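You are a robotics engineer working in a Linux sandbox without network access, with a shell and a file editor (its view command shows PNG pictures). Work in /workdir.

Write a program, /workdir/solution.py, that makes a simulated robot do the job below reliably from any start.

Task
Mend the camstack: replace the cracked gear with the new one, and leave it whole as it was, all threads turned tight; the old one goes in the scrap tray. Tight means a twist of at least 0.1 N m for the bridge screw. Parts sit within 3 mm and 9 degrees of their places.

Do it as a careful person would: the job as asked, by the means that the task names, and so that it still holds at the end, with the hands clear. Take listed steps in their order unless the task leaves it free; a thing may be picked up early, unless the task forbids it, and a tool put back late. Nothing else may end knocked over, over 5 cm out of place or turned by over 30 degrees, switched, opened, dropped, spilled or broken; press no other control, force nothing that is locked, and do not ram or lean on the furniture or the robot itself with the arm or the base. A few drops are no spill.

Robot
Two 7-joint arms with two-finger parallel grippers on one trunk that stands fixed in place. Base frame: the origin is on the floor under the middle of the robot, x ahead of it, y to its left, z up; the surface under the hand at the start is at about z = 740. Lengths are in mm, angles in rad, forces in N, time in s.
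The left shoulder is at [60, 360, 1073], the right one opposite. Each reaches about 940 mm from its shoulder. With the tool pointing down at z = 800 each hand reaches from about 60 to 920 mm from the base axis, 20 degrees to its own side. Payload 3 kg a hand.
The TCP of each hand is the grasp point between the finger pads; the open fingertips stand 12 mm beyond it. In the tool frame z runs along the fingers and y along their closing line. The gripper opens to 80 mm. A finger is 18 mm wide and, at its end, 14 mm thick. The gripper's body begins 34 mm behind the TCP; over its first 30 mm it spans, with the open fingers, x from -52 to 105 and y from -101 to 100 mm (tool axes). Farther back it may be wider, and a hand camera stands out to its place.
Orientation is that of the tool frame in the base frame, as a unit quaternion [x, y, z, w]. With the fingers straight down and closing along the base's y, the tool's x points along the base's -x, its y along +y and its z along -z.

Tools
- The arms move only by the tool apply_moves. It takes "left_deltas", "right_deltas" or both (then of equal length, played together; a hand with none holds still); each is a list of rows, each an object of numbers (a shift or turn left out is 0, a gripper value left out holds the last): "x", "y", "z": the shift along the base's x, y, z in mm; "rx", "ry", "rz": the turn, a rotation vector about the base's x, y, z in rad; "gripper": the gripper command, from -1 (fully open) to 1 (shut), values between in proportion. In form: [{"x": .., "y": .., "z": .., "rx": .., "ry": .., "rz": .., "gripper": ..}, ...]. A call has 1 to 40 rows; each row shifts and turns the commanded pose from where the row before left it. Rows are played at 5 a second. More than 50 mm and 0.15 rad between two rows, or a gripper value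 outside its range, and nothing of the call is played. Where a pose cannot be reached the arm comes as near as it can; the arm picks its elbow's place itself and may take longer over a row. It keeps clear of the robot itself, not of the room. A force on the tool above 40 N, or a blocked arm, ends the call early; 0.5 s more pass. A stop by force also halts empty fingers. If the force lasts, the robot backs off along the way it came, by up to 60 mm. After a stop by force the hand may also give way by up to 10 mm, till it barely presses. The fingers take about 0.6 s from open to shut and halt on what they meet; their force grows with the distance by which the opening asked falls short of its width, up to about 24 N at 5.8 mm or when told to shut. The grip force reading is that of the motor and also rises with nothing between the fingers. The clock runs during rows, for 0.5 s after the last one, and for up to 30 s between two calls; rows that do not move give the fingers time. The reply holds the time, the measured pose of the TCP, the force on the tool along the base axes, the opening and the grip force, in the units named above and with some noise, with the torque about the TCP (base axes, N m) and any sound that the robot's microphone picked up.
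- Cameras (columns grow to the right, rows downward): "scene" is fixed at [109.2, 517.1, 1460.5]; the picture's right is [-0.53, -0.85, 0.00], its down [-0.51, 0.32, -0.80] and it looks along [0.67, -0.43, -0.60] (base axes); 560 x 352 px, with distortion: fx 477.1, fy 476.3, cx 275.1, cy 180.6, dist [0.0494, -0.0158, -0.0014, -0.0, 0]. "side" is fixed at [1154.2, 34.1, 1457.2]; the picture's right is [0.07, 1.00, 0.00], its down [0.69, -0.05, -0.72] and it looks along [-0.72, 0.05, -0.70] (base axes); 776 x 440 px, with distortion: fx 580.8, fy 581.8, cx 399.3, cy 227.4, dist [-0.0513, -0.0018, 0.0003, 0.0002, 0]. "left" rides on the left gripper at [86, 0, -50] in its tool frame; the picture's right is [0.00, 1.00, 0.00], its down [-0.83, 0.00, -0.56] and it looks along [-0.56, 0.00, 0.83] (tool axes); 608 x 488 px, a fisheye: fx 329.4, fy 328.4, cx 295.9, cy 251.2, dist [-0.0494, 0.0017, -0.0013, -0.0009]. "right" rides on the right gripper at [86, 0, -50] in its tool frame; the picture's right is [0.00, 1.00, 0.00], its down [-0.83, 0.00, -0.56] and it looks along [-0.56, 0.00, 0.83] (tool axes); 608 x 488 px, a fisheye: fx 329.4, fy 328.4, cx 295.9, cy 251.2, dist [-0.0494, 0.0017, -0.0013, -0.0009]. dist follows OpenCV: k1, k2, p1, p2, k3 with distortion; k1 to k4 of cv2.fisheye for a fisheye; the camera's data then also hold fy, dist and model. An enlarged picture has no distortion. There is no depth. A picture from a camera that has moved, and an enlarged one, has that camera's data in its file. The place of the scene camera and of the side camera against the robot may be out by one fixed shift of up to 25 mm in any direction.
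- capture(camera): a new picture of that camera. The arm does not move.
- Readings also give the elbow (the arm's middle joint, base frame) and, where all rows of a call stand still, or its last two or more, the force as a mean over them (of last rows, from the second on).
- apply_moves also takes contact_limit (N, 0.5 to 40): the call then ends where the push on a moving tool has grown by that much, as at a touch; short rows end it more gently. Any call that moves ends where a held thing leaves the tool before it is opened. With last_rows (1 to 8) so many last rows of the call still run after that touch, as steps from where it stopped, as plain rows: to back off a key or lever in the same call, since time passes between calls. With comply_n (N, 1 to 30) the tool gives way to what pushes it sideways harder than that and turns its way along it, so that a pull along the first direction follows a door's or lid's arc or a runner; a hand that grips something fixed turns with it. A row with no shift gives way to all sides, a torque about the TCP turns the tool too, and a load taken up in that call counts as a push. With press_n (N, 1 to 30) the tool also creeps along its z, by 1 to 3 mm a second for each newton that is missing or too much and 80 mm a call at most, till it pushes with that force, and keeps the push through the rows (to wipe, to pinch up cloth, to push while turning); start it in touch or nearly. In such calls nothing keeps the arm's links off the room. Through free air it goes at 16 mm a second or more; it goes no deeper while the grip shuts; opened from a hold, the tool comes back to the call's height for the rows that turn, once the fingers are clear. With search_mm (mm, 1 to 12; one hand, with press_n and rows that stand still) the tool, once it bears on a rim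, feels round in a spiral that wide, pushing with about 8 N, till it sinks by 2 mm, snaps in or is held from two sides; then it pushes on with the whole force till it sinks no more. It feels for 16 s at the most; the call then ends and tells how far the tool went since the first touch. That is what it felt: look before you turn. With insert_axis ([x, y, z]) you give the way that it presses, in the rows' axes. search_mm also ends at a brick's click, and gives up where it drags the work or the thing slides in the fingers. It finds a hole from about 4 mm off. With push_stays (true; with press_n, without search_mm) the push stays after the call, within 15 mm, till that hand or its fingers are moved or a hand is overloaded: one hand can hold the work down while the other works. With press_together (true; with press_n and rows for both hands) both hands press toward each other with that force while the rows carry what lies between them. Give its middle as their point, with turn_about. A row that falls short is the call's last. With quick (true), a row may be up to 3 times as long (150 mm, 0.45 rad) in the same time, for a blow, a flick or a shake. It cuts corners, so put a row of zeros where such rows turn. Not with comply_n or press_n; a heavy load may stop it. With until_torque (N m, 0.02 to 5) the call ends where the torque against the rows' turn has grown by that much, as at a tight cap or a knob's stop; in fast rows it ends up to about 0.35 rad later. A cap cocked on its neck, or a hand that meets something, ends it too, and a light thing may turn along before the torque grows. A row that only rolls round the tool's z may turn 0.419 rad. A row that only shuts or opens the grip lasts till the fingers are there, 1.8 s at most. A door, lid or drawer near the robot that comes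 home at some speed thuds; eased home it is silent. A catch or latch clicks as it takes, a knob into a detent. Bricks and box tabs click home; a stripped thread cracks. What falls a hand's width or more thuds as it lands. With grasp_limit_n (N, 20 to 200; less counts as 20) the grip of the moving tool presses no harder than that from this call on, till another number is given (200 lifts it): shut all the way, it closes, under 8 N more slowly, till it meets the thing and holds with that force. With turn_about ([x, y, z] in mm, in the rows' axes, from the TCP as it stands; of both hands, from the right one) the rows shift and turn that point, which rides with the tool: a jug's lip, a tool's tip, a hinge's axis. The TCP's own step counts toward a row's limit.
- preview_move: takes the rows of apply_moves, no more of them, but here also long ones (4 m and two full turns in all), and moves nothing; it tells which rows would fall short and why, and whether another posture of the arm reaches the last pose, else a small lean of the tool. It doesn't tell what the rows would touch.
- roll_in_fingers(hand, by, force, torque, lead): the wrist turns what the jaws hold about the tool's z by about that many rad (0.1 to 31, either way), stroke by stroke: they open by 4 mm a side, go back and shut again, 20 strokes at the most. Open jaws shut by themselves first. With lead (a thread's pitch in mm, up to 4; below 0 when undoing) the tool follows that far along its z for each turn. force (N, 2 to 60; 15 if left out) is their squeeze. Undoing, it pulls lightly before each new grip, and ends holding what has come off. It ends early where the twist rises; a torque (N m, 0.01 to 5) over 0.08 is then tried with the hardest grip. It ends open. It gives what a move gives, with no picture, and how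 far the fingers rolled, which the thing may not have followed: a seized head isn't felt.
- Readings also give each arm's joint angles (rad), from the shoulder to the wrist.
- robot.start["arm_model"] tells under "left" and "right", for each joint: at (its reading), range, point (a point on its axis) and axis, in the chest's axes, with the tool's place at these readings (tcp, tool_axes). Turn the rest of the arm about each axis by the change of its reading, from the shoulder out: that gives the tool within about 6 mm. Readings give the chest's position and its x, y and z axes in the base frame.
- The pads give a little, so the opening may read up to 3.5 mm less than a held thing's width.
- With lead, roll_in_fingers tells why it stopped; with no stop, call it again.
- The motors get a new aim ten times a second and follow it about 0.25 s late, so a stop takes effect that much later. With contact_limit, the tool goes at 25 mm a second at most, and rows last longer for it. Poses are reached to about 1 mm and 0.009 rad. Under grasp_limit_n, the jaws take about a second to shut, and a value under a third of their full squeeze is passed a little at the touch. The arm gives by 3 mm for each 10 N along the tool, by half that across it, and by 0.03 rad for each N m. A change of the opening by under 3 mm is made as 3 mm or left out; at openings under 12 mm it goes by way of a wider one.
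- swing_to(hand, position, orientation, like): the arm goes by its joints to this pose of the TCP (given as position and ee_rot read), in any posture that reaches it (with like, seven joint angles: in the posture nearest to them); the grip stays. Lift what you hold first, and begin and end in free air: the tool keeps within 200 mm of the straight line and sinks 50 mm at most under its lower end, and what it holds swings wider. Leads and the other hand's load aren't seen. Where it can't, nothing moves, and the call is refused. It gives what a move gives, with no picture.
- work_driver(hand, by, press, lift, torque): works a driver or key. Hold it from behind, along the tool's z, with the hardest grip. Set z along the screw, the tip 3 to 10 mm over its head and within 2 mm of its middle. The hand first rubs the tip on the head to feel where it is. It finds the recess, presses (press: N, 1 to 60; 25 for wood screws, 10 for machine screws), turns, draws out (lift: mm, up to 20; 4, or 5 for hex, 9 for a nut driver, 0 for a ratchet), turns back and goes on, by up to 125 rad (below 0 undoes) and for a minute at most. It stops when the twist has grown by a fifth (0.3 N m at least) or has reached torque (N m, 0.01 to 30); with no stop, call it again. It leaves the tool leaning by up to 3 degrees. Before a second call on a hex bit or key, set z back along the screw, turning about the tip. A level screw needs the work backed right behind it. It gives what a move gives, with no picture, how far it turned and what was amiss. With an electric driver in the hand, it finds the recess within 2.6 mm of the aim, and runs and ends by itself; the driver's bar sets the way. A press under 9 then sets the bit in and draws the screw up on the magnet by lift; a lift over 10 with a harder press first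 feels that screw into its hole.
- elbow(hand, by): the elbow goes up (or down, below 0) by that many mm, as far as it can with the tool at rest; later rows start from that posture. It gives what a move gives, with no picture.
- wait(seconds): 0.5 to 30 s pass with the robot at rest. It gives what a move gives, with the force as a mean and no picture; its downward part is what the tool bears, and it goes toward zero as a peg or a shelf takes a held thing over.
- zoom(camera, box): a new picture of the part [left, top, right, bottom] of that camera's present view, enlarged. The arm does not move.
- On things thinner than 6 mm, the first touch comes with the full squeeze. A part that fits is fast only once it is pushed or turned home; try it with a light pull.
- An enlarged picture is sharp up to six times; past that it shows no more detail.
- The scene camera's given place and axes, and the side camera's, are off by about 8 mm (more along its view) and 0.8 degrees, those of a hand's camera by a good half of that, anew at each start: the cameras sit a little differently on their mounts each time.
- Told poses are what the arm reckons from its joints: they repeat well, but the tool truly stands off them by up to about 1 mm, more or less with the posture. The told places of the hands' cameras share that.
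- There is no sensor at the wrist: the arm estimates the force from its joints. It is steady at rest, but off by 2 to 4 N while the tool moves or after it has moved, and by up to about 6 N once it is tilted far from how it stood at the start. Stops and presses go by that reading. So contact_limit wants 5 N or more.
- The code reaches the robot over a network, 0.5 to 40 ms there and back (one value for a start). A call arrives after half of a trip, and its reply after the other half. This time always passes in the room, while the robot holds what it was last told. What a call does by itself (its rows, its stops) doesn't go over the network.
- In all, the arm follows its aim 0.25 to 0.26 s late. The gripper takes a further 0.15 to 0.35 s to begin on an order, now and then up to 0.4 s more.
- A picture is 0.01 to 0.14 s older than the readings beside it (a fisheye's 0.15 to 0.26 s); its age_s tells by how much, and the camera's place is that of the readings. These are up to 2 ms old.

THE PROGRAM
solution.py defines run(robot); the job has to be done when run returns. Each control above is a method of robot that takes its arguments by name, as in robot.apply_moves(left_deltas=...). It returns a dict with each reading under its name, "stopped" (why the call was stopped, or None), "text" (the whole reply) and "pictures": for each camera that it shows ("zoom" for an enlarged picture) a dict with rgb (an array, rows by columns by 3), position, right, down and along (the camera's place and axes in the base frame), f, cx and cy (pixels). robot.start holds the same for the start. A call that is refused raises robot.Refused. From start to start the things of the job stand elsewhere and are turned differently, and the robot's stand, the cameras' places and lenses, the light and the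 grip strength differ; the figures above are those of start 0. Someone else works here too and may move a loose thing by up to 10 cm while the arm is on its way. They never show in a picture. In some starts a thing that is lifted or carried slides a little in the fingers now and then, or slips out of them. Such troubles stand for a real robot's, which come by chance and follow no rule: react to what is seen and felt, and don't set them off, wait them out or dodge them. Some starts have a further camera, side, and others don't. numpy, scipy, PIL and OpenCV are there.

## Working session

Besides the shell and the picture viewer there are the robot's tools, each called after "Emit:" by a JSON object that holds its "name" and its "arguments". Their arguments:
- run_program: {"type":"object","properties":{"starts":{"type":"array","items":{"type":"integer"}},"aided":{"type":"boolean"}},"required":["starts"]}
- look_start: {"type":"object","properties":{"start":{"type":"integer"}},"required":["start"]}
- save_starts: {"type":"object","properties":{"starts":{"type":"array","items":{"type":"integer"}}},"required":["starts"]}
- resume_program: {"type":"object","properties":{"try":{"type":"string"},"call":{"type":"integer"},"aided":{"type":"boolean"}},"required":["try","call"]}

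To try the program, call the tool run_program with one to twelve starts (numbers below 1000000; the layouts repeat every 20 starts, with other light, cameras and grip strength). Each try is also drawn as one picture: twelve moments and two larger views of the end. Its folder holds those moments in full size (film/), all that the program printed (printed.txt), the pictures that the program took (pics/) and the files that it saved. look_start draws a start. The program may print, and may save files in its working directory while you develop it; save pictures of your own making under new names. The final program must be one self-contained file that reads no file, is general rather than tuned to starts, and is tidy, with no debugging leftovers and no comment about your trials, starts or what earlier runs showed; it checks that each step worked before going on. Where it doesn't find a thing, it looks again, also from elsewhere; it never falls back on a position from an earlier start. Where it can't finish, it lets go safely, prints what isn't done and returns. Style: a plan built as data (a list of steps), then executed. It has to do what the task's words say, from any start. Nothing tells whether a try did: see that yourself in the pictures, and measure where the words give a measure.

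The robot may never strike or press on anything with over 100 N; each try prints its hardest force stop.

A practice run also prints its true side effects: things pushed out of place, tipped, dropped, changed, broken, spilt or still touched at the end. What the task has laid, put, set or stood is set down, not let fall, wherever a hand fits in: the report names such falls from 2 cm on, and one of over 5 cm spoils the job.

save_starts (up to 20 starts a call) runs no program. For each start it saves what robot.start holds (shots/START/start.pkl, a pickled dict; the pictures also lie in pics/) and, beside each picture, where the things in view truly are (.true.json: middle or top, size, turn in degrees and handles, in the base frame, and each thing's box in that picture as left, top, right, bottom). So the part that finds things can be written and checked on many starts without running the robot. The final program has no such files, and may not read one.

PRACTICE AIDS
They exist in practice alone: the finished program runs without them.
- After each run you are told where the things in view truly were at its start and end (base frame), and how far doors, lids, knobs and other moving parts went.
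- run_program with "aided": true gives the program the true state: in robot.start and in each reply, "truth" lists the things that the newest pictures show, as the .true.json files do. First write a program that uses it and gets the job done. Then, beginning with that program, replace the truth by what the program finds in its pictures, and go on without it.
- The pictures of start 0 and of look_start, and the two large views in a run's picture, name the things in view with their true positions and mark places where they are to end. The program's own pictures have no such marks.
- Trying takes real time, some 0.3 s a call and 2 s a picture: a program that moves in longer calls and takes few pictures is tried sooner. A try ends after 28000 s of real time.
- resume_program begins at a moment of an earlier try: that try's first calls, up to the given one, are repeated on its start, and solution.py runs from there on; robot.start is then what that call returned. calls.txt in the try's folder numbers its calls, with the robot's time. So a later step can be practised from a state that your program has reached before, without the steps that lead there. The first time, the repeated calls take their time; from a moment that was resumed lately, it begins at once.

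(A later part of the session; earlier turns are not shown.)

```bash
cd /workdir && cat src/f_job*
```

```text
# ---------------------------------------------------------------- the job

# The height of each part's underside on the camstack.
SEATS = {BRIDGE: BRIDGE_SEAT, OLD_GEAR: GEAR_SEAT, NEW_GEAR: GEAR_SEAT,
         **{cam: GEAR_SEAT + GEAR_HEIGHT + CAM_HEIGHT * level for level, cam in enumerate(reversed(CAMS))}}
TAKE_OFF_GRIPS = {**{shape: FITTING_GRIPS[shape][0] for shape in (BRIDGE, *CAMS)},
                  CAMS[-1]: grip_from_behind(CAMS[-1], 17), OLD_GEAR: grip_from_behind(OLD_GEAR, 12.5)}
# Each screw's hole in the bridge and in the block, and how deep its tip goes in before it is turned.
HOLES = {screw: {BRIDGE: np.array([0, y, BRIDGE_HEIGHT]), BLOCK: np.array([np.sign(y) * BLOCK_HOLE, 0, BLOCK_HEIGHT])}
         for screw, y in zip(SCREWS, SCREW_YS)}
HOLE_DEPTHS = {BRIDGE: BRIDGE_HEIGHT, BLOCK: 8.5}
BRIDGE_PLAY = radians(1.5)
FINGERTIPS = (0, 0, FINGERTIP)
HANDOVER = tool_pose((560, -20, 950), radians(-70), pi / 2 * heading(radians(110)))
FACING_HANDOVER = tool_pose((0, 0, 0), radians(20), pi / 2 * heading(radians(-70)))
SCREW_HANDOVER = flat_pose(HANDOVER[:3, 3], radians(-70))
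FITTING_POSTURE = tool_pose((0, 0, 0), -pi / 2)


class Job(Worker):
    """The steps of the job. After a failure each can be run again."""

    def __init__(self, robot):
        super().__init__(robot)
        self.driver_home = None

    def seat(self, shape):
        return shifted(self.places[FRAME], UP * SEATS[shape])

    def hole(self, screw):
        return carry(self.seat(BRIDGE), HOLES[screw][BRIDGE])

    def feel(self, point, probe):
        """Lower a point of the left tool onto the work near point; returns how much higher it touches, or None."""
        hand = self.left
        self.travel(hand, hand.aimed(point + UP * 14, probe), None if hand.load else 0)
        missed = hand.move(shifted(hand.tool, UP * -22), step=1.2, touch=6)
        height = carry(hand.tool, probe)[2] - point[2]
        self.go(hand, shifted(hand.tool, UP * 8))
        return None if missed else height

    def set_tip_over(self, work, place, spot):
        """Bring the tip of the left hand's load over a spot of the work, which lies at place.

        The tip's depth is felt near the work's middle, where that does not swivel it. Then the tip is
        measured against the work in one view. The threads do not follow the bridge within its play.
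        """
        hand, beside = self.left, carry(place, spot * (0.35, 0.35, 1))
        self.travel(hand, hand.aimed(beside + UP * 20, hand.tip))
        self.look_at_tip(hand)
        height = self.feel(beside, hand.tip)
        if height is not None:
            hand.held = shifted(hand.held, UP * height)
            if not self.look_at_tip(hand) and work is BRIDGE:
                name = hand.load.name
                self.set_aside(hand)
                raise Failed(f"the {name} sat askew in the fingers")
            place = self.inspect(hand, work.mounted or work, [place], 4, 0.05, least=IN_HAND)
        if height is None or place is None:
            self.strayed.add(work)
            raise Failed(f"the {work.name} is not where it was")
        askew = wrap(yaw_of(place) - yaw_of(self.places[FRAME]), pi) if work is BRIDGE else 0
        spot = carry(place @ flat_pose((0, 0, 0), -np.clip(askew, -BRIDGE_PLAY, BRIDGE_PLAY)), spot)
        self.go(hand, hand.aimed(spot + UP * 10, hand.tip))
        return place

    def lower_to(self, z, slack, step):
        """Lower the left hand's load, feeling round for the opening if it bears too early; tells whether it went in."""
        hand = self.left
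        hand.move(at_height(hand.tool, z), step=step, touch=6)
        self.check_loads()
        if hand.tool[2, 3] > z + slack:
            hand.play([{}] * 10, press_n=8, search_mm=3)
            hand.move(at_height(hand.tool, z), step=step, touch=6)
            self.check_loads()
        return hand.tool[2, 3] <= z + slack

    # ----- getting to know the workplace

    def measure_camstack(self):
        """Feel the camstack's height, then fit its pose and the left camera's to pictures from above."""
        hand, views = self.left, []
        guess = self.places[CAMSTACK]
        height = self.feel(carry(guess, (0, SCREW_YS[0] / 2, BRIDGE_TOP)), FINGERTIPS)
        if height is None:
            self.strayed.add(CAMSTACK)
            raise Failed("the camstack is not where it was seen")
        self.table = guess[2, 3] + height
        guess = at_height(guess, self.table)
        for height in (25, 70, 140):
            point = carry(guess, (0, 0, BRIDGE_TOP + height))
            self.go(hand, hand.aimed(point, turn=wrap(yaw_of(guess) - pi / 2 - hand.easy_yaw(point))), opening=80)
            views.append(hand.capture())
        place, mount = calibration(views, search(views[1], CAMSTACK, guess, 12, 0.06))
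        if min(support(replace(view, mount=mount), CAMSTACK, place) for view in views) < IN_HAND:
            self.strayed.add(CAMSTACK)
            raise Failed("the pictures of the camstack do not agree")
        del self.places[CAMSTACK]
        self.places[FRAME], hand.mount = place, mount
        self.places.update({part: self.seat(part) for part in SEATS if part is not NEW_GEAR})

    def find_the_rest(self):
        for shape in self.survey([LEAFLET, BLOCK, NEW_GEAR, TRAY, DRIVER]):
            if shape is not LEAFLET:
                self.find(shape)

    def find(self, shape):
        """A screw that stands in neither of its holes has fallen."""
        if shape not in SCREWS:
            return super().find(shape)
        self.find(BLOCK)
        for work in (BLOCK, BRIDGE):
            place = self.standing(shape, work)
            self.travel(self.left, place @ SCREW_GRIP.tool @ pose((0, 0, -HOVER)), self.left.wide_open)
            found = self.inspect(self.left, shape, [place], 6, 0)
            if found is not None:
                self.places[shape] = at_height(found, place[2, 3])
                break
        else:
            self.places[FALLEN_SCREW] = self.places.pop(shape)
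            self.strayed.add(FALLEN_SCREW)
        self.strayed.discard(shape)

    def perches(self, shape):
        """A part may have fallen back onto the shaft."""
        if shape not in SEATS:
            return []
        return [carry(self.places[FRAME], UP * z) for z in (SEATS[shape] + shape.middle[2], BRIDGE_TOP)]

    def hunt(self, shape, anywhere):
        if self.holder(DRIVER):
            self.set_aside(self.holder(DRIVER))
        found = super().hunt(shape, anywhere)
        if found and shape in SEATS and self.is_seated(shape):
            self.places[shape] = self.seat(shape)
        return found

    def set_aside(self, hand):
        """A screw goes into the block, and the screwdriver by way of the right hand."""
        if hand.load in SCREWS:
            self.stand_in(hand.load, BLOCK)
        elif hand.grip is WORKING_GRIP:
            self.give_driver_back()
            super().set_aside(self.right)
        else:
            super().set_aside(hand)

    # ----- the screwdriver

    def pick(self, hand, shape, grip):
        super().pick(hand, shape, grip)
        if shape is DRIVER and self.driver_home is None:
            self.driver_home = self.on_table(DRIVER, hand.tool @ hand.held)

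    def hanging_driver(self):
        """The pose in which the screwdriver goes from hand to hand: tip down in the right one."""
        place = HANDOVER @ self.right.held
        return pose(place[:3, 3], np.cross(place[:3, 0], -UP)) @ pose(-place[:3, 3]) @ place

    def has_driver(self):
        return self.left.load is DRIVER and self.left.grip is WORKING_GRIP

    def take_driver(self):
        """The right hand holds the screwdriver up by its shaft, and the left takes it from behind."""
        left, right = self.hands
        if self.has_driver():
            return
        if left.load:
            self.set_aside(left)
        self.fetch(DRIVER, right, SHAFT_GRIPS)
        self.travel(right, HANDOVER)
        self.look_in_hand(right)
        self.go(right, self.hanging_driver() @ inverse(right.held))
        place = right.tool @ right.held
        point, across = carry(place, (PALM - DRIVER_END, 0, 0)), atan2(place[1, 1], place[0, 1]) - pi / 2
        tool = left.aimed(point, turn=wrap(across - left.easy_yaw(point), pi))
        self.travel(left, shifted(tool, UP * 65), WORKING_GRIP.opening, alone=False)
        self.go(left, shifted(tool, UP * 55))
        left.move(shifted(tool, UP * -8), step=4, touch=6)
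        self.check_loads()
        if abs(left.tool[2, 3] - point[2]) < 9:
            left.open_to(0)
        if abs(left.width - WORKING_GRIP.width) > 3:
            left.open_to(WORKING_GRIP.opening)
            self.go(left, shifted(tool, UP * 65))
            raise Failed("the left hand did not get hold of the screwdriver")
        left.load, left.held = DRIVER, inverse(left.tool) @ at_height(place, left.tool[2, 3] + PALM - DRIVER_END)
        left.grip, right.load = WORKING_GRIP, None
        right.open_to(30)
        self.go(right, right.tool @ pose((0, 0, -80)))

    def give_driver_back(self):
        """The right hand takes the screwdriver by its shaft again, in the way that suits its place on the table."""
        left, right = self.hands
        if not self.has_driver():
            return
        grip = best((self.merit(right, self.driver_home @ grip.tool, grip.opening) or -99, grip) for grip in SHAFT_GRIPS)
        right.held = inverse(grip.tool)
        place = self.hanging_driver()
        self.travel(left, place @ inverse(left.held))
        self.look_at_tip(left)
        self.go(left, place @ inverse(left.held))
        self.hand_over(left, DRIVER, place, grip)

    def drive(self, screw, by, torque):
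        """Turn a screw with the screwdriver; returns why that stopped."""
        hand = self.left
        self.take_driver()
        self.set_tip_over(BRIDGE, self.seat(BRIDGE), HOLES[screw][BRIDGE])
        stopped = hand.call("work_driver", hand="left", by=by, press=10, lift=4, torque=torque)["stopped"]
        self.go(hand, shifted(hand.tool, UP * 30))
        hand.unwind()
        return stopped or ""

    def loosen(self, screw):
        stopped = self.drive(screw, -3, 1.0)
        if stopped:
            raise Failed(f"the {screw.name} was not loosened ({stopped})")

    def tighten(self, screw):
        stopped = self.drive(screw, 9, 0.3)
        if "twist" not in stopped:
            raise Failed(f"the {screw.name} is not tight yet ({stopped or 'it still turns'})")

    def put_driver_home(self):
        """Lay the screwdriver where it was, or a little nearer if that is beyond the reach."""
        self.give_driver_back()
        home = self.driver_home
        nearer = self.right.bearing(home[:3, 3]) + pi
        self.deliver(DRIVER, [[home]] + [[shifted(home, (*distance * heading(nearer + turn), 0))
                                          for turn in (0, -0.6, 0.6, -1.2, 1.2)] for distance in (14, 28)])

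    # ----- the screws between the fingers

    def screw_height(self, screw):
        """How far the screw stands above its seat, as the fingertips feel it."""
        height = self.feel(self.hole(screw) + UP * HEAD_HEIGHT, FINGERTIPS)
        if height is None or height < -HEAD_HEIGHT / 2:
            raise Failed(f"the {screw.name} is not in its hole")
        return height

    def roll_screw(self, screw, height, **how):
        """Take the head with the fingertips and roll it; if it comes out, the hand keeps it."""
        hand = self.left
        tool = hand.aimed(self.hole(screw) + UP * np.clip(height - 1, 0.9, 3.4), FINGERTIPS)
        self.go(hand, shifted(tool, UP * 10), opening=SCREW_GRIP.opening + 8)
        hand.move(tool, step=2, touch=6)
        if "come off" in (hand.call("roll_in_fingers", hand="left", **how)["stopped"] or ""):
            self.places.pop(screw, None)
            hand.load, hand.grip, hand.held = screw, SCREW_GRIP, inverse(SCREW_GRIP.tool)
        else:
            hand.open_to(SCREW_GRIP.opening)
        self.go(hand, shifted(hand.tool, UP * 25), step=6)
        hand.unwind()

    def unscrew(self, screw):
        """Turn a loosened screw out of its thread."""
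        before = -PITCH
        for _ in range(5):
            height = self.screw_height(screw)
            if height < min(before + PITCH / 2, 3):
                self.loosen(screw)
                break
            self.roll_screw(screw, height, by=-31, force=25, lead=-PITCH)
            if self.left.load is screw:
                return
            before = height
        raise Failed(f"the {screw.name} has not come out")

    def standing(self, screw, work):
        """The pose of a screw that stands in its hole in the work."""
        tip = carry(self.places[work], HOLES[screw][work] - UP * HOLE_DEPTHS[work])
        return flat_pose(tip, self.left.easy_yaw(tip))

    def stands_in(self, screw, work):
        return screw in self.places and norm((self.places[screw] - self.standing(screw, work))[:3, 3]) < 5

    def stand_in(self, screw, work):
        """Set the screw in the left hand into its hole in the work."""
        hand = self.left
        if work is BLOCK:
            self.travel(hand, hand.aimed(self.places[BLOCK][:3, 3] + UP * HOVER))
            self.look_again(hand, BLOCK)
        self.places[work] = self.set_tip_over(work, self.places[work], HOLES[screw][work])
        z = hand.tool[2, 3] - 10 - HOLE_DEPTHS[work]
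        if not self.lower_to(z - 4, 6, step=1.5) or hand.tool[2, 3] < z - 1.5:
            self.go(hand, at_height(hand.tool, z + 30), step=6)
            raise Failed(f"the {screw.name} does not go into the {work.name}")
        self.let_go(hand)
        self.places[screw] = self.standing(screw, work)

    def take_screw(self, screw):
        """See to it that the left hand holds a screw by its head; a fallen one is held up for it by the right hand."""
        left, right = self.hands
        if left.load is screw:
            return
        if FALLEN_SCREW in self.places or self.holder(FALLEN_SCREW):
            self.fetch(FALLEN_SCREW, right, SHANK_GRIPS[:1])
            upright = SCREW_HANDOVER @ pose(UP * SCREW_LENGTH / 2, (0, pi / 2, 0))
            self.travel(right, upright @ inverse(right.held))
            self.hand_over(right, screw, SCREW_HANDOVER, SCREW_GRIP)
        elif screw in self.places:
            self.pick(left, screw, SCREW_GRIP)
            self.go(left, shifted(left.tool, UP * 25), step=6)
        else:
            self.empty_hands()
            self.unscrew(screw)

    def take_out(self, screw):
        """Unscrew a screw and stand it in the block."""
        if not self.stands_in(screw, BLOCK):
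            self.take_screw(screw)
            self.stand_in(screw, BLOCK)
        self.look_again(self.left, screw)

    def put_in(self, screw):
        """Take a screw from the block and stand it in the bridge."""
        self.put_on(BRIDGE)
        if not self.stands_in(screw, BRIDGE):
            self.take_screw(screw)
            self.stand_in(screw, BRIDGE)
        try:
            self.screw_height(screw)
        except Failed:
            self.strayed.add(screw)
            raise

    def run_in(self, screw):
        """Turn a screw down till less than a turn is left."""
        for _ in range(5):
            height = self.screw_height(screw)
            if height < PITCH:
                return
            self.roll_screw(screw, height, by=min(31, 2 * pi * height / PITCH + 3), force=15, lead=PITCH, torque=0.05)
        raise Failed(f"the {screw.name} does not go in")

    # ----- the parts on the shaft

    def is_seated(self, shape):
        if not self.is_on_shaft(shape):
            return False
        off = inverse(self.seat(shape)) @ self.places[shape]
        twist = abs(wrap(yaw_of(off), shape.period)) * shape.corners.max()
        return norm(off[:3, 3]) < 4 and twist < 3.5 and off[2, 2] > cos(radians(7))

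    def lies_free(self, shape):
        place = self.places[shape]
        return self.lies_flat(shape, place) and self.clearance(carry(place, shape.footprint), [shape]) > 15

    def take_off(self, shape):
        """Lift a part off the shaft, and see to it that it lies flat and free on the table."""
        hand = self.left
        if self.is_on_shaft(shape):
            if self.is_seated(shape) and shape in TAKE_OFF_GRIPS:
                grip = TAKE_OFF_GRIPS[shape]
            else:
                _, grip = self.best_grip(shape, [hand], ANY_GRIPS[shape]) or self.drag(shape)
            lift = self.table + BRIDGE_TOP + 12 - carry(self.places[shape], shape.corners)[:, 2].min()
            self.pick(hand, shape, grip)
            self.go(hand, shifted(hand.tool, UP * lift), step=6)
        if self.holder(shape) or not self.lies_free(shape):
            self.move_aside(shape)

    def turn_over(self, shape):
        """The right hand holds out a part that lay upside down, and the left takes it from the other side."""
        left, right = self.hands
        if left.load not in (None, shape):
            self.set_aside(left)
        self.fetch(shape, right, TURNING_GRIPS[shape])
        self.travel(right, HANDOVER)
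        self.look_in_hand(right)
        place = right.tool @ right.held
        self.hand_over(right, shape, place, nearest_grip(place, FITTING_GRIPS[shape], FACING_HANDOVER))

    def put_on(self, shape):
        """Lower a part over the shaft as far as the palm allows, and let it slide onto its seat."""
        hand = self.left
        if self.is_seated(shape):
            return
        if self.is_on_shaft(shape):
            self.take_off(shape)
        if self.is_upside_down(shape):
            self.turn_over(shape)
        self.fetch(shape, hand, FITTING_GRIPS[shape])
        seats = [self.seat(shape) @ flat_pose((0, 0, 0), yaw) for yaw in np.arange(0, 6, shape.period)]
        seat = min(seats, key=lambda place: norm(turn_between(place @ inverse(hand.held), FITTING_POSTURE)))
        above = at_height(seat, self.table + BRIDGE_TOP + 9)
        self.travel(hand, above @ inverse(hand.held))
        self.look_in_hand(hand)
        self.go(hand, above @ inverse(hand.held))
        tool = seat @ inverse(hand.held)
        lowest = max(tool[2, 3] - 1, self.table + BRIDGE_TOP - PALM + 1.5)
        if not self.lower_to(lowest, 3, step=3):
            self.go(hand, above @ inverse(hand.held), step=10)
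            self.set_aside(hand)
            raise Failed(f"the {shape.name} does not go onto the shaft")
        self.let_go(hand)
        self.places[shape] = seat
        self.look_again(hand, shape)
        if not self.is_seated(shape):
            raise Failed(f"the {shape.name} is not on its seat")

    def scrap_old_gear(self):
        self.find(TRAY)
        if not self.is_scrapped():
            floor = shifted(self.places[TRAY], UP * TRAY_FLOOR)
            self.deliver(OLD_GEAR, [[floor @ flat_pose((0, 0, 0), yaw) @ side for yaw in np.radians(ALL_ROUND)
                                     for side in (OLD_GEAR.lying, OLD_GEAR.flip)]])
            self.find(TRAY)
        if not self.is_scrapped():
            raise Failed("the cracked gear does not lie in the tray")

    def is_scrapped(self):
        return OLD_GEAR in self.places and \
            all(abs(carry(inverse(self.places[TRAY]) @ self.places[OLD_GEAR], OLD_GEAR.middle)) < (32, 28, 17))

    # ----- the end

    def check_screws(self):
        for screw in SCREWS:
            if self.screw_height(screw) > 0.7:
                raise Failed(f"the {screw.name} stands above its seat")


PLAN = [
    ("calibrate the left camera", Job.calibrate, "left"),
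    ("calibrate the right camera", Job.calibrate, "right"),
    ("find the camstack", Job.find, CAMSTACK),
    ("measure the camstack", Job.measure_camstack),
    ("find the other things", Job.find_the_rest),
    *[(f"loosen the {screw.name}", Job.loosen, screw) for screw in SCREWS],
    *[(f"take out the {screw.name}", Job.take_out, screw) for screw in SCREWS],
    *[(f"take off the {part.name}", Job.take_off, part) for part in (BRIDGE, *CAMS, OLD_GEAR)],
    *[(f"put on the {part.name}", Job.put_on, part) for part in (NEW_GEAR, *reversed(CAMS), BRIDGE)],
    *[(f"{verb} the {screw.name}", action, screw) for screw in SCREWS
      for verb, action in (("put in", Job.put_in), ("run in", Job.run_in))],
    *[(f"tighten the {screw.name}", Job.tighten, screw) for screw in SCREWS],
    ("put the screwdriver back", Job.put_driver_home),
    ("put the cracked gear in the scrap tray", Job.scrap_old_gear),
    ("check that the screws are down", Job.check_screws),
    ("move the hands clear", Job.clear_hands),
]
WINDING_UP = [("lay down what the hands hold", Job.empty_hands), ("move the hands clear", Job.clear_hands)]
TRIES = 10


def attempt(robot, job, text, action, *arguments):
    """Run one step, again after each failure; tells whether it was done."""
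    for _ in range(TRIES):
        try:
            job.find_strayed()
            action(job, *arguments)
            return True
        except (Failed, robot.Refused) as trouble:
            print(f"{text}: {trouble}")
            if isinstance(trouble, Lost):
                break
    job.forget_strayed()
    return False


def run(robot):
    job = Job(robot)
    for number, step in enumerate(PLAN):
        if not attempt(robot, job, *step):
            for last_step in WINDING_UP:
                attempt(robot, job, *last_step)
            print("Not done: " + "; ".join(text for text, *_ in PLAN[number:-1]))
            return
    print("The camstack is mended.")
```

```bash
cd /workdir && cat dev/fake.py dev/off.py dev/dbg.py dev/mk.sh dev/drop2.py dev/res.py; grep -n '== step' runs/036_start60/log.txt | tail -8
```

```text
# offline planning: restore a saved state with a robot that does not move
exec(open('/workdir/dev/off.py').read())
SHAPES[FRAME.name]=FRAME
def tp(F):
    y,l=yaw_and_lean(F); return '(%.0f %.0f %.0f y%.0f l%.0f)'%(*F[:3,3],np.degrees(y),np.degrees(norm(l)))
def pp(F): return '(%.0f %.0f %.0f y%.0f%s)'%(*F[:3,3],np.degrees(yaw_of(F)),' flip' if F[2,2]<0 else '')
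def restore(d,n):
    ST=pickle.load(open(f'/workdir/runs/{d}/state{n:02d}.pkl','rb'))
    class R: pass
    R.start=pickle.load(open('/workdir/shots/0/start.pkl','rb'))
    job=Job(R); job.table=ST['table']; job.places.update({SHAPES[k]:v for k,v in ST['places'].items()}); vars(job).update(ST['extra'])
    return job
def hold(job,hand,shape,grip,tool=None):
    tool=job.places[shape]@grip.tool if tool is None else tool
    hand.readings[hand.name+'_position']=tool[:3,3]; hand.readings[hand.name+'_ee_rot']=Rotation.from_matrix(tool[:3,:3]).as_quat(); hand.readings[hand.name+'_grip_width']=grip.width
    hand.load,hand.grip,hand.held=shape,grip,inverse(grip.tool); job.places.pop(shape,None)
# offline helpers: load the program's sources and saved pictures
import glob,pickle,sys,os
for f in sorted(glob.glob('/workdir/src/*.py')): exec(compile(open(f).read(),f,'exec'),globals())
np.set_printoptions(precision=2,suppress=True,linewidth=200)
RUNS=sorted(glob.glob('/workdir/runs/021_*'))
def load(f,err=np.eye(4)):
    p,r=pickle.load(open(f if f.endswith('.pkl') else f+'.pkl','rb')); v=View(p,err); v.readings=r; return v
def truth(d): return pickle.load(open(d+'/truth.pkl','rb'))
def ortho(v,c,half,cell):
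    g=np.arange(-half,half+1e-6,cell); P=np.stack(np.broadcast_arrays(c[0]+g[None,:],c[1]-g[:,None],c[2]),-1)
    return cv2.remap(v.rgb,v.project(P).astype(np.float32),None,cv2.INTER_LINEAR)
def sheet(ims,cols,out='/workdir/v/a.png'):
    h=max(i.shape[0] for i in ims); w=max(i.shape[1] for i in ims); W=np.zeros((h*((len(ims)+cols-1)//cols),w*cols,3),np.uint8)
    for k,im in enumerate(ims): W[k//cols*h:k//cols*h+im.shape[0],k%cols*w:k%cols*w+im.shape[1]]=im
    cv2.imwrite(out,W[:,:,::-1])
def overlay(v,shape,place,size=None,col=(255,255,0),im=None):
    im=(255*(v.rgb/255.)**0.75).astype(np.uint8) if im is None else im; _,px,_=outline(v,shape,place)
    for p in px: cv2.circle(im,(int(p[0]*16),int(p[1]*16)),16,col,-1,cv2.LINE_AA,4)
    return cv2.resize(im,(size,size*im.shape[0]//im.shape[1]),interpolation=cv2.INTER_AREA) if size else im
def mat_of(v): return np.median(sample(logarithm(v.rgb),v.project(grid(np.arange(500,800,6),np.arange(-300,300,6),740))).reshape(-1,3),0)
NAMES={'camstack':'bearing bridge','screwdriver':'cross screwdriver'}
def true_pose(T,shape):
    t=T[NAMES.get(shape.name,shape.name)]; y=radians(t['yaw']+(90 if shape.name in('camstack','leaflet') else 0))
    F=flat_pose([*t['centre'][:2],740],y)@shape.lying
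    return F@pose((-96.5,0,0)) if shape.name=='leaflet' else F
def err(F,G,shape): return np.r_[(F-G)[:3,3],np.degrees(wrap(yaw_of(F)-yaw_of(G),shape.period))]
CAM=(5,5,5,.012,.012,.012)
def calib(views,shape,guess):
    # each view on its own first, then the camera's shift from these, then everything
    P=[refine([v],shape,search(v,shape,guess,22,0.08))[0] for v in views]
    A=np.vstack([np.c_[np.eye(2),-v.camera[:2,:3]] for v in views]); b=np.concatenate([p[:2,3]-guess[:2,3] for p in P])
    x=np.linalg.lstsq(np.vstack([A,np.c_[np.zeros((3,2)),0.1*np.eye(3)]]),np.r_[b,0,0,0],rcond=None)[0]
    g=flat_pose(guess[:3,3]+[x[0],x[1],0],np.mean([yaw_of(p) for p in P])); e=pose(x[2:])
    for reach in (10,3):
        g,ch=refine([v.moved(e) for v in views],shape,g,FLAT,CAM,reach); e=e@ch
    return g,e
SHAPES={x.name:x for x in (*CAMS,NEW_GEAR,OLD_GEAR,CAMSTACK,BRIDGE,DRIVER,BIT,PADS,HELD_SCREW,*SCREWS,TRAY,BLOCK,LEAFLET,FRAME,FALLEN_SCREW)}
def vload(d,n):
    r=pickle.load(open(f'{d}/v{n:03d}.pkl','rb')); p=r['picture']; p['rgb']=cv2.imdecode(p['jpg'],1); v=View(p,r['tool'],r.get('width',80),r['mount'] if 'mount' in r else inverse(r['tool'])@told_pose(p)@r['error']); v.truth=r['truth']; v.hand=r['hand']
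    f=f'{d}/i{n:03d}.pkl'; v.fit=pickle.load(open(f,'rb')) if os.path.exists(f) else None
    return v
def vshow(d,n,size=400,plain=False):
    v=vload(d,n); im=(255*(v.rgb/255.)**0.75).astype(np.uint8)
    if v.fit and not plain: im=overlay(v,SHAPES[v.fit['shape']],v.fit['place'],im=im)
    im=cv2.resize(im,(size,size*im.shape[0]//im.shape[1]),interpolation=cv2.INTER_AREA); cv2.putText(im,f"{d.split('start')[-1]}:{n}",(3,14),0,0.5,(0,255,255),1); return im


# ================================================================ DEV ONLY
import builtins,pickle,os,traceback
np.set_printoptions(precision=2,suppress=True,linewidth=220)
LOG=open('log.txt','w'); DBG=dict(n=0,T={},job=None,calls=0)
def log(*a): builtins.print(*a,file=LOG,flush=True)
TN={'fallen screw':'bridge screw','left screw':'bridge screw','right screw':'bridge screw','held screw':'bridge screw','bit':'cross screwdriver','camstack':'bearing bridge','screwdriver':'cross screwdriver','bridge':'bearing bridge','blue cam':'blue wave cam','green cam':'green blind hem cam','yellow cam':'yellow scallop cam','red cam':'red zigzag cam'}
def pp(F): return '(%.1f %.1f %.1f y%.1f)'%(*F[:3,3],np.degrees(yaw_of(F)))
def tp(F):
    y,l=yaw_and_lean(F); return '(%.1f %.1f %.1f y%.1f l%.1f)'%(*F[:3,3],np.degrees(y),np.degrees(norm(l)))
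def tr(name):
    t=[t for t in DBG['T'] if t['name']==TN.get(name,name)]
    return ' '.join('T%s y%.0f t%s'%(x['centre'],x['yaw'],x['tilt']) for x in t)
_call=Hand.call
def call(s,control,**k):
    r=_call(s,control,**k); DBG['calls']+=1
    if 'truth' in r and control in('zoom','capture'): DBG['T']=r['truth']
    if control in('work_driver','roll_in_fingers','swing_to') or 'search_mm' in k:
        log('  #%d'%DBG['calls'],control,{a:b for a,b in k.items() if 'deltas' not in a},'t',r['time_s'],tp(s.tool),'w',s.width,'|',r['stopped'],'|',[l for l in r['text'].split('\n') if not l.startswith(('time_s','left_','right_','chest','left joints','right joints','stopped'))])
    return r
Hand.call=call
_move=Hand.move
def move(s,goal,**k):
    ok=_move(s,goal,**k); st=s.readings['stopped']; q=np.array(s.readings[s.name+'_joint angles']); R=np.array(s.robot.start['arm_model'][s.name]['range']) if 'arm_model' in s.robot.start else np.array([[-9,9]]*7); m=np.minimum(q-R[:,0],R[:,1]-q)
    if m[:6].min()<0.2: log('        joint',m.argmin()+1,'margin %.2f'%m.min(),q)
    log('      #%d'%DBG['calls'],s.name[0],'mv',tp(goal),'err',(s.tool-goal)[:3,3].round(1),'%.1f'%np.degrees(norm(turn_between(goal,s.tool))),'w',s.width,'F',s.readings[s.name+'_ft_force'],'q',q.round(1),('touch' if 'changed by as much' in st else 'STOP '+st[:110]) if st else '' if ok else 'SHORT '+' | '.join(l for l in s.readings['text'].split('\n') if not l.startswith(('time_s','left_','right_','chest')))[:300])
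    return ok
Hand.move=move
def wrapview(name):
    f=getattr(Hand,name)
    def g(s,*a):
        v=f(s,*a); DBG['n']+=1; DBG['v']=v
        p={k:x for k,x in v.picture.items() if k!='rgb'}; p['jpg']=cv2.imencode('.jpg',v.rgb,[1,96])[1]
        pickle.dump(dict(picture=p,mount=s.mount,tool=s.tool,width=s.width,truth=DBG['T'],hand=s.name),open('v%03d.pkl'%DBG['n'],'wb')); return v
    setattr(Hand,name,g)
wrapview('zoom'); wrapview('capture')
_support=support
def support(view,shape,place):
    q=_support(view,shape,place); DBG.setdefault('fits',[]).append((q,place)); return q
_inspect=Worker.inspect
def inspect(s,hand,shape,guesses,*a,**k):
    DBG['fits']=[]; p=_inspect(s,hand,shape,guesses,*a,**k); guess=guesses[0]
    i=max(range(len(DBG['fits'])),key=lambda i:(DBG['fits'][i][1] is p,DBG['fits'][i][0])); q,pl=DBG['fits'][i]; d=inverse(hand.tool)
    log('    v%03d'%DBG['n'],hand.name[0],'inspect',shape.name,'%.2f'%q,'OK' if p is not None else 'NO',*(['g%d/%d(%.2f)'%(i,len(DBG['fits']),DBG['fits'][0][0])] if len(DBG['fits'])>1 else []),pp(pl),'moved',(pl-guess)[:3,3].round(1),np.degrees(turn_between(guess,pl)).round(1),tr(shape.name),*(['in tool',(d@pl)[:3,3].round(1)] if hand.load is shape or hand.load and hand.load.tip_shape is shape else []))
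    pickle.dump(dict(shape=shape.name,guess=guess,place=pl,a=a,k=k),open('i%03d.pkl'%DBG['n'],'wb'))
    return p
Worker.inspect=inspect
_examine=Worker.examine
def examine(s,shape,centre):
    DBG['fits']=[]; n=DBG['n']; ok=_examine(s,shape,centre); F=DBG['fits']
    if not F: log('    examine',shape.name,pp(centre),'no view'); return ok
    q,pl=max((((a[0]+b[0])/2,a[1]) for a,b in zip(F[::2],F[1::2])),key=lambda p:p[0])
    log('    v%03d'%DBG['n'],'examine',shape.name,'from',pp(centre),'%.2f'%q,'OK' if ok else 'NO',carry(pl,shape.middle).round(1),'y%.0f t%.0f'%(np.degrees(yaw_of(pl)),np.degrees(acos(np.clip(pl[2,2],-1,1)))),'flat' if s.lies_flat(shape,pl) else '',tr(shape.name))
    for k in (1,2): pickle.dump(dict(shape=shape.name,guess=centre,place=pl,a=(),k={}),open('i%03d.pkl'%(n+k),'wb'))
    return ok
Worker.examine=examine
def traced(cls,name):
    f=getattr(cls,name)
    def g(s,*a,**k):
        log('  >',name,*[getattr(x,'name','') for x in a]); return f(s,*a,**k)
    setattr(cls,name,g)
for c,n in ((Worker,'drag'),(Worker,'move_aside'),(Job,'set_aside'),(Job,'turn_over'),(Worker,'hand_over'),(Job,'hunt')): traced(c,n)
_calibration=calibration
def calibration(views,guess):
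    p,m=_calibration(views,guess); e=inverse(views[0].mount)@m
    log('    calibration',pp(p),e[:3,3],np.degrees(turn_between(np.eye(4),e)),[round(_support(replace(v,mount=m),CAMSTACK,p),2) for v in views],[round(_support(replace(v,mount=m),PADS,v.tool),2) for v in views],tr('camstack')); return p,m
_feel=Job.feel
def feel(s,*a):
    h=_feel(s,*a); log('    feel',h and round(h,2)); return h
Job.feel=feel
_pick=Worker.pick
def pick(s,hand,shape,grip):
    log('   pick',hand.name,shape.name,tp(s.places[shape]@grip.tool)); _pick(s,hand,shape,grip); log('   picked w',hand.width)
Worker.pick=pick
SHAPES={x.name:x for x in (*CAMS,NEW_GEAR,OLD_GEAR,CAMSTACK,FRAME,BRIDGE,DRIVER,TRAY,BLOCK,LEAFLET,FALLEN_SCREW,*SCREWS)}
def state(job):
    return dict(table=job.table,places={k.name:v for k,v in job.places.items()},strayed=[k.name for k in job.strayed],extra={k:v for k,v in vars(job).items() if k not in('left','right','hands','table','places','strayed','missed')},
        hands=[dict(load=h.load and h.load.name,grip=h.grip and vars(h.grip),held=h.held,mount=h.mount,lens={k:v for k,v in h.lens.items() if k!='rgb'},size=h.lens['rgb'].shape) for h in job.hands])
_attempt=attempt
def attempt(robot,job,text,action,*a):
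    n=[p[0] for p in PLAN].index(text) if text in [p[0] for p in PLAN] else -1
    log('== step',n,text,'t',job.left.readings['time_s'],'call',DBG['calls']); DBG['job']=job
    pickle.dump(state(job),open('state%02d.pkl'%n,'wb'))
    def act(job,*a):
        try: action(job,*a)
        except Exception as e:
            log('!! FAILED',text,':',e,'t',job.left.readings['time_s'])
            if not isinstance(e,Failed): log(traceback.format_exc())
            raise
    return _attempt(robot,job,text,act,*a)
def print(*a):
    if str(a[0]).startswith(('Not done','The camstack')): builtins.print(str(a[0])[:90])
#!/bin/bash
# mk.sh [clean | extra.py ...] : build solution.py
cd /workdir
if [ "$1" = clean ]; then cat src/*.py > solution.py; else cat src/*.py dev/dbg.py "$@" > solution.py; fi
python3 -m pyflakes solution.py 2>/dev/null | head; python3 -c "
import os; os.chdir('/tmp'); exec(open('/workdir/solution.py').read())"

# ---- DEV: let things fall at random while they are carried
DROP=dict(p=0.22,rng=None,n=0,most=6)
_play=Hand.play
def play(s,rows,**k):
    if DROP['rng'] is None: DROP['rng']=np.random.default_rng(int(s.lens['rgb'].sum())%1000003+DBG['calls'])
    rng=DROP['rng']; level=sum(hypot(r.get('x',0),r.get('y',0)) for r in rows)
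    if s.load and s.load not in SCREWS and not k and level>60 and DROP['n']<DROP['most'] and rng.random()<DROP['p']*(0.4 if s.load is DRIVER else 1):
        DROP['n']+=1; at=int(rng.integers(0,max(1,len(rows)-3))); rows=[dict(r) for r in rows[:at+4]]+[{},{},{}]
        rows[at]['gripper']=max(-1,1-(s.width+(12 if s.load is not DRIVER else 34))/40)
        log('!! DROP',s.name,s.load.name,'row',at,'from',tp(s.tool))
        r=_play(s,rows); _play(s,[{'gripper':1},{},{},{},{}]); s.readings['stopped']='practice drop'; return {**r,'stopped':'practice drop'}
    return _play(s,rows,**k)
Hand.play=play
# res.py RUN_DIR STEP [body.py] : prints dev code that restores the state before STEP and runs body(robot, job) or the rest of the plan
import sys,base64,zlib
d,n=sys.argv[1],int(sys.argv[2])
call=[l.split()[-1] for l in open(f'/workdir/runs/{d}/log.txt') if l.startswith(f'== step {n} ')][0]
print('resume',d,'call',call,file=sys.stderr)
print('import base64,zlib\nST=pickle.loads(zlib.decompress(base64.b64decode(%r)))'%base64.b64encode(zlib.compress(open(f'/workdir/runs/{d}/state{n:02d}.pkl','rb').read())))
print(f'''FIRST={n}; DBG['calls']={call}
def restore(robot):
    r=dict(robot.start)
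    if 'left_position' not in r: r=robot.wait(seconds=0.5); DBG['calls']+=1
    class R:
        def __getattr__(s,k): return getattr(robot,k)
    rb=R(); rb.start={{**r,'pictures':{{n:{{**h['lens'],'rgb':np.zeros(h['size'],np.uint8)}} for n,h in zip(('left','right'),ST['hands'])}}}}
    job=Job(rb); job.table=ST['table']; job.places.update({{SHAPES[k]:v for k,v in ST['places'].items()}}); job.strayed={{SHAPES[k] for k in ST['strayed']}}
    vars(job).update(ST['extra'])
    for hand,h in zip(job.hands,ST['hands']):
        hand.mount,hand.held=h['mount'],h['held']; hand.load=h['load'] and SHAPES[h['load']]
        if h['grip']:
            same=[g for gs in (*FITTING_GRIPS.values(),*TURNING_GRIPS.values(),*ANY_GRIPS.values(),[WORKING_GRIP,SCREW_GRIP]) for g in gs if np.allclose(g.tool,h['grip']['tool']) and abs(g.width-h['grip']['width'])<.01]
            hand.grip=same[0] if same else Grip(**h['grip'])
    return job
def body(robot,job):
    for step in PLAN[FIRST:]:
        if not attempt(robot,job,*step): break
def run(robot): body(robot,restore(robot))
''')
if len(sys.argv)>3: print(open(sys.argv[3]).read())
279:== step 15 put on the new gear t 682.1 call 258
316:== step 16 put on the red cam t 743.6 call 292
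332:== step 17 put on the yellow cam t 766.2 call 307
348:== step 18 put on the green cam t 788.0 call 322
364:== step 19 put on the blue cam t 808.5 call 337
380:== step 20 put on the bridge t 828.4 call 352
769:== step -1 lay down what the hands hold t 2063.5 call 725
770:== step 30 move the hands clear t 2063.5 call 725
```

```bash
cd /workdir && sed -n '380,770p' runs/036_start60/log.txt | grep -v ' mv ' | head -50 | cut -c1-200; ls runs/036_start60 | grep -c pkl; grep -v ' mv ' runs/036_start66/log.txt | grep -n -i -A8 'fallen' | head -30 | cut -c1-200; grep -v ' mv ' runs/036_start71/log.txt | grep -A40 'step 21' | cut -c1-200
```

```text
== step 20 put on the bridge t 828.4 call 352
   pick left bridge (560.6 259.4 754.9 y-90.0 l0.0)
    v077 l inspect bridge 0.88 OK (560.8 259.9 740.7 y-0.1) moved [0.2 0.5 0. ] [ 0.   0.  -0.1] 
!! FAILED put on the bridge : the fingers did not get hold of the bridge t 839.8
  > hunt bridge
    v080 examine bridge from (681.2 100.1 827.7 y87.7) 0.08 NO [668.5 114.8 838.2] y89 t44  
    v082 examine bridge from (681.2 100.1 831.7 y29.2) 0.23 NO [700.9  97.4 841.1] y67 t65  
    v084 examine bridge from (650.0 90.0 758.7 y19.5) 0.44 NO [639.9  99.6 773.6] y41 t65  
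    v086 examine bridge from (675.0 40.0 758.7 y39.0) 0.15 NO [654.3  40.6 747.3] y70 t66  
        joint 4 margin 0.01 [-0.3  -0.33 -0.23  3.02 -0.18  0.44  0.23]
        joint 4 margin 0.03 [ 0.01 -0.37 -0.63  3.01 -0.48  0.48 -1.36]
    v088 examine bridge from (330.0 -500.0 758.7 y-87.7) 0.79 OK [ 322.8 -507.5  750.7] y-89 t68  
  > move_aside bridge
  > drag bridge
        joint 4 margin 0.01 [-0.16 -0.3  -0.46  3.03 -0.34  0.41 -0.55]
        joint 4 margin 0.01 [-0.15 -0.28 -0.47  3.02 -0.32  0.39 -0.56]
        joint 4 margin 0.05 [-0.01  0.08 -0.38  2.99  0.38  0.08 -1.04]
        joint 4 margin 0.11 [-0.48  0.27  0.14  2.93  0.61 -0.07 -1.22]
        joint 4 margin 0.07 [-0.47  0.26  0.24  2.97  0.64 -0.1  -1.14]
        joint 4 margin 0.06 [ 1.7   0.72 -1.73  2.97  1.23  0.76 -1.46]
!! FAILED put on the bridge : the bridge first had to be drawn clear t 953.1
  > hunt bridge
        joint 4 margin 0.05 [ 1.76  0.77 -1.81  2.98  1.18  0.82 -1.43]
    v091 examine bridge from (645.0 100.0 758.7 y9.7) 0.71 OK [633.3 109.2 765.9] y-1 t73  
  > move_aside bridge
  > drag bridge
!! FAILED put on the bridge : the bridge first had to be drawn clear t 1000.4
  > hunt bridge
    v094 examine bridge from (681.2 100.1 827.7 y-39.0) 0.31 NO [700.1  96.3 837.3] y-83 t70  
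    v096 examine bridge from (681.2 100.1 831.7 y-39.0) 0.33 NO [700.7  94.8 839.5] y-107 t85  
        joint 4 margin 0.03 [ 2.06  1.07 -1.78  3.01  1.3   1.1  -0.71]
        joint 4 margin 0.01 [ 2.16  0.85 -1.89  3.03  1.17  0.89 -2.42]
    v098 examine bridge from (330.0 -390.0 758.7 y-39.0) 0.13 NO [ 333.5 -378.5  751.7] y-1 t52  
    v100 examine bridge from (1005.0 -385.0 758.7 y29.2) 0.10 NO [ 991.  -385.2  772.8] y49 t41  
        joint 4 margin 0.10 [ 2.12  1.02 -1.81  2.94  1.23  1.08 -0.7 ]
        joint 4 margin 0.10 [ 2.11  1.   -1.75  2.94  1.27  1.05 -0.7 ]
        joint 4 margin 0.08 [ 2.19  0.76 -1.87  2.96  1.11  0.83 -2.42]
    v102 examine bridge from (355.0 -355.0 758.7 y-39.0) 0.16 NO [ 367.1 -342.4  770.9] y-5 t52  
    v104 examine bridge from (980.0 -350.0 758.7 y39.0) 0.08 NO [ 983.2 -328.8  764.6] y71 t45  
        joint 1 margin 0.12 [ 2.74 -0.79 -2.13  1.64 -0.73  1.13 -1.27]
        joint 1 margin 0.13 [ 2.73 -0.81 -2.11  1.64 -0.76  1.14  0.54]
    v107 examine bridge from (681.2 100.1 827.7 y87.7) 0.08 NO [667.4 114.8 835.5] y84 t42  
        joint 1 margin 0.14 [ 2.72 -0.81 -2.1   1.63 -0.75  1.15  0.54]
    v109 examine bridge from (681.2 100.1 831.7 y29.2) 0.22 NO [693.7 112.8 844.7] y73 t71  
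        joint 1 margin 0.13 [ 2.73 -0.86 -2.15  1.77 -0.85  1.01  0.61]
    v111 examine bridge from (650.0 90.0 758.7 y19.5) 0.44 NO [635.5 101.7 764. ] y-22 t65  
        joint 1 margin 0.07 [ 2.8  -1.12 -1.98  1.53 -1.07  1.22 -1.16]
        joint 1 margin 0.04 [ 2.83 -1.04 -2.07  1.55 -0.97  1.15  0.61]
    v113 examine bridge from (675.0 40.0 758.7 y39.0) 0.15 NO [658.   44.  745.5] y89 t80  
    v115 examine bridge from (645.0 130.0 758.7 y0.0) 0.69 OK [632.5 123.7 767.7] y-0 t74  
393
194:  > hunt fallen screw
195:    v104 examine fallen screw from (668.0 222.0 745.1 y0.0) 1.01 OK [671.1 219.7 744.6] y-7 t14 flat 
196:  > move_aside fallen screw
197:   pick left fallen screw (680.0 218.6 752.7 y-6.8 l0.0)
198:    v105 l inspect fallen screw 0.86 OK (671.3 219.9 744.6 y-8.2) moved [ 0.2  0.2 -0. ] [-0.3  0.  -1.3] 
199-   picked w 3.5
200-  > set_aside left
201:    v106 l inspect fallen screw 0.67 OK g5/15(0.35) (507.9 80.3 775.2 y-10.5) moved [ 7.9 -0.5 -9. ] [-0.7  0.9 -1.8]  in tool [ 1.8  1.1 16.9]
202:    v107 l inspect fallen screw 1.11 OK (496.7 80.0 744.4 y-9.1) moved [-3.3 -0.  -0.2] [-0.2  0.  -0.8] 
203:   pick right fallen screw (505.6 78.6 752.7 y171.0 l0.2)
204:    v108 r inspect fallen screw 0.99 OK (496.5 80.1 744.7 y-8.8) moved [-0.3  0.2  0.1] [ 0.1 -0.   0.3] 
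205-   picked w 3.2
206-  > hand_over right right screw  
207-    v109 l inspect held screw 0.84 OK (681.4 -12.4 851.3 y103.8) moved [ 0.7 -1.5  0. ] [ 0.4  0.4 -0. ]  in tool [-1.6  0.3 23.5]
208-    feel -1.8
209-    v110 l inspect held screw 0.78 OK (680.1 -9.2 839.1 y104.3) moved [-0.7  2.6  0. ] [1.1 0.9 0. ]  in tool [ 1.1  0.2 21.7]
210-    v111 l inspect bridge 0.75 OK (680.4 0.3 823.1 y-1.1) moved [-0.1  0.7  0. ] [ 0.   0.  -0.6] 
211-    feel 4.2
212-== step 24 run in the right screw t 1322.4 call 543
== step 21 put in the left screw t 832.2 call 363
   pick left left screw (691.7 420.6 766.3 y-48.0 l0.0)
    v080 l inspect left screw 0.72 OK (691.7 420.6 742.8 y-62.4) moved [ 0. -0.  0.] [  0.    0.  -14.4] 
   picked w 9.6
    v081 l inspect held screw 0.82 OK (680.7 110.2 851.6 y113.2) moved [-0.4 -0.8  0. ] [-0.6  2.4  0. ]  in tool [ 0.1 -0.3 23.5]
    feel -1.0
    v082 l inspect held screw 0.43 NO g3/7(0.34) (678.7 110.9 839.4 y113.4) moved [-1.7 -0.2  0.1] [-3.6  4.5  0.1]  in tool [ 0.6 -2.  22.4]
!! FAILED put in the left screw : the tip of the left screw could not be made out t 852.0
    v083 l inspect held screw 0.40 NO g3/7(0.31) (679.2 111.2 851.6 y113.3) moved [-1.7 -0.1  0.1] [-2.6  4.5  0. ]  in tool [ 0.8 -1.9 22.4]
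!! FAILED put in the left screw : the tip of the left screw could not be made out t 854.2
    v084 l inspect held screw 0.45 OK g3/7(0.32) (679.2 111.0 851.5 y112.9) moved [-1.6 -0.3  0.1] [-4.   4.5  0.1]  in tool [ 0.5 -1.9 22.4]
    feel 0.01
    v085 l inspect held screw 0.49 OK g3/7(0.34) (681.6 111.2 839.5 y113.1) moved [0.8 1.2 0.2] [-0.9  5.7 -0.1]  in tool [ 1.3 -0.7 22.2]
    v086 l inspect bridge 0.21 NO (679.8 99.4 823.3 y3.2) moved [-0.9 -0.5  0. ] [0.  0.  3.5] 
!! FAILED put in the left screw : the bridge is not where it was t 862.0
  > hunt bridge
    v089 examine bridge from (680.5 99.7 827.3 y9.7) 0.74 OK [681.1 100.6 828.9] y12 t1  
   pick left bridge (687.1 73.3 839.3 y-77.5 l0.7)
  > set_aside left
    v090 l inspect screw block 0.85 OK (671.7 420.2 740.3 y0.1) moved [-0.5  0.2  0. ] [0.  0.  0.5] 
    v091 l inspect held screw 0.47 OK g3/7(0.33) (682.6 417.8 772.1 y140.5) moved [-0.2 -1.7  0.1] [-3.7  4.8 -0. ]  in tool [ 0.4 -2.2 22. ]
    feel 0.37
    v092 l inspect held screw 0.44 NO g3/7(0.23) (683.6 420.7 758.7 y140.2) moved [ 0.3 -0.   0.3] [-4.2  3.4 -0. ]  in tool [ 0.1 -2.  22.1]
!! FAILED put in the left screw : the tip of the left screw could not be made out t 898.0
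   pick left bridge (687.1 73.3 839.3 y-77.5 l0.7)
  > set_aside left
    v093 l inspect screw block 0.81 OK (672.8 419.8 740.3 y-0.0) moved [ 1.1 -0.4  0. ] [ 0.   0.  -0.1] 
    v094 l inspect held screw 0.46 OK g3/7(0.37) (684.2 419.1 772.0 y140.7) moved [ 0.3 -0.1  0.3] [-5.1  2.8  0. ]  in tool [ 0.1 -2.1 22.1]
    feel 0.37
    v095 l inspect held screw 0.45 NO g3/7(0.37) (683.4 420.5 759.6 y140.1) moved [0.2 0.1 0.2] [-3.4  2.8  0. ]  in tool [-0.  -1.9 22.3]
!! FAILED put in the left screw : the tip of the left screw could not be made out t 912.6
   pick left bridge (687.1 73.3 839.3 y-77.5 l0.7)
  > set_aside left
    v096 l inspect screw block 0.82 OK (672.9 420.1 740.3 y-0.0) moved [0.1 0.3 0. ] [0. 0. 0.] 
    v097 l inspect held screw 0.50 OK g3/7(0.32) (683.8 420.2 771.2 y140.3) moved [0.2 0.  0.2] [-3.9  2.8  0. ]  in tool [-0.1 -1.9 22.3]
    feel 0.23
    v098 l inspect held screw 0.49 OK g3/7(0.40) (684.2 420.3 758.8 y140.7) moved [-0.   0.1  0.2] [-3.7  3.2 -0. ]  in tool [-0.1 -1.9 22.3]
    v099 l inspect screw block 0.70 OK (673.6 419.8 740.3 y-0.1) moved [ 0.7 -0.3  0. ] [ 0.   0.  -0.1] 
    v100 l inspect bridge 0.81 OK (681.5 100.1 824.9 y12.5) moved [ 0.4 -0.5 -0. ] [ 0. -0. -0.] 
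   picked w 21.1
  > move_aside bridge
```

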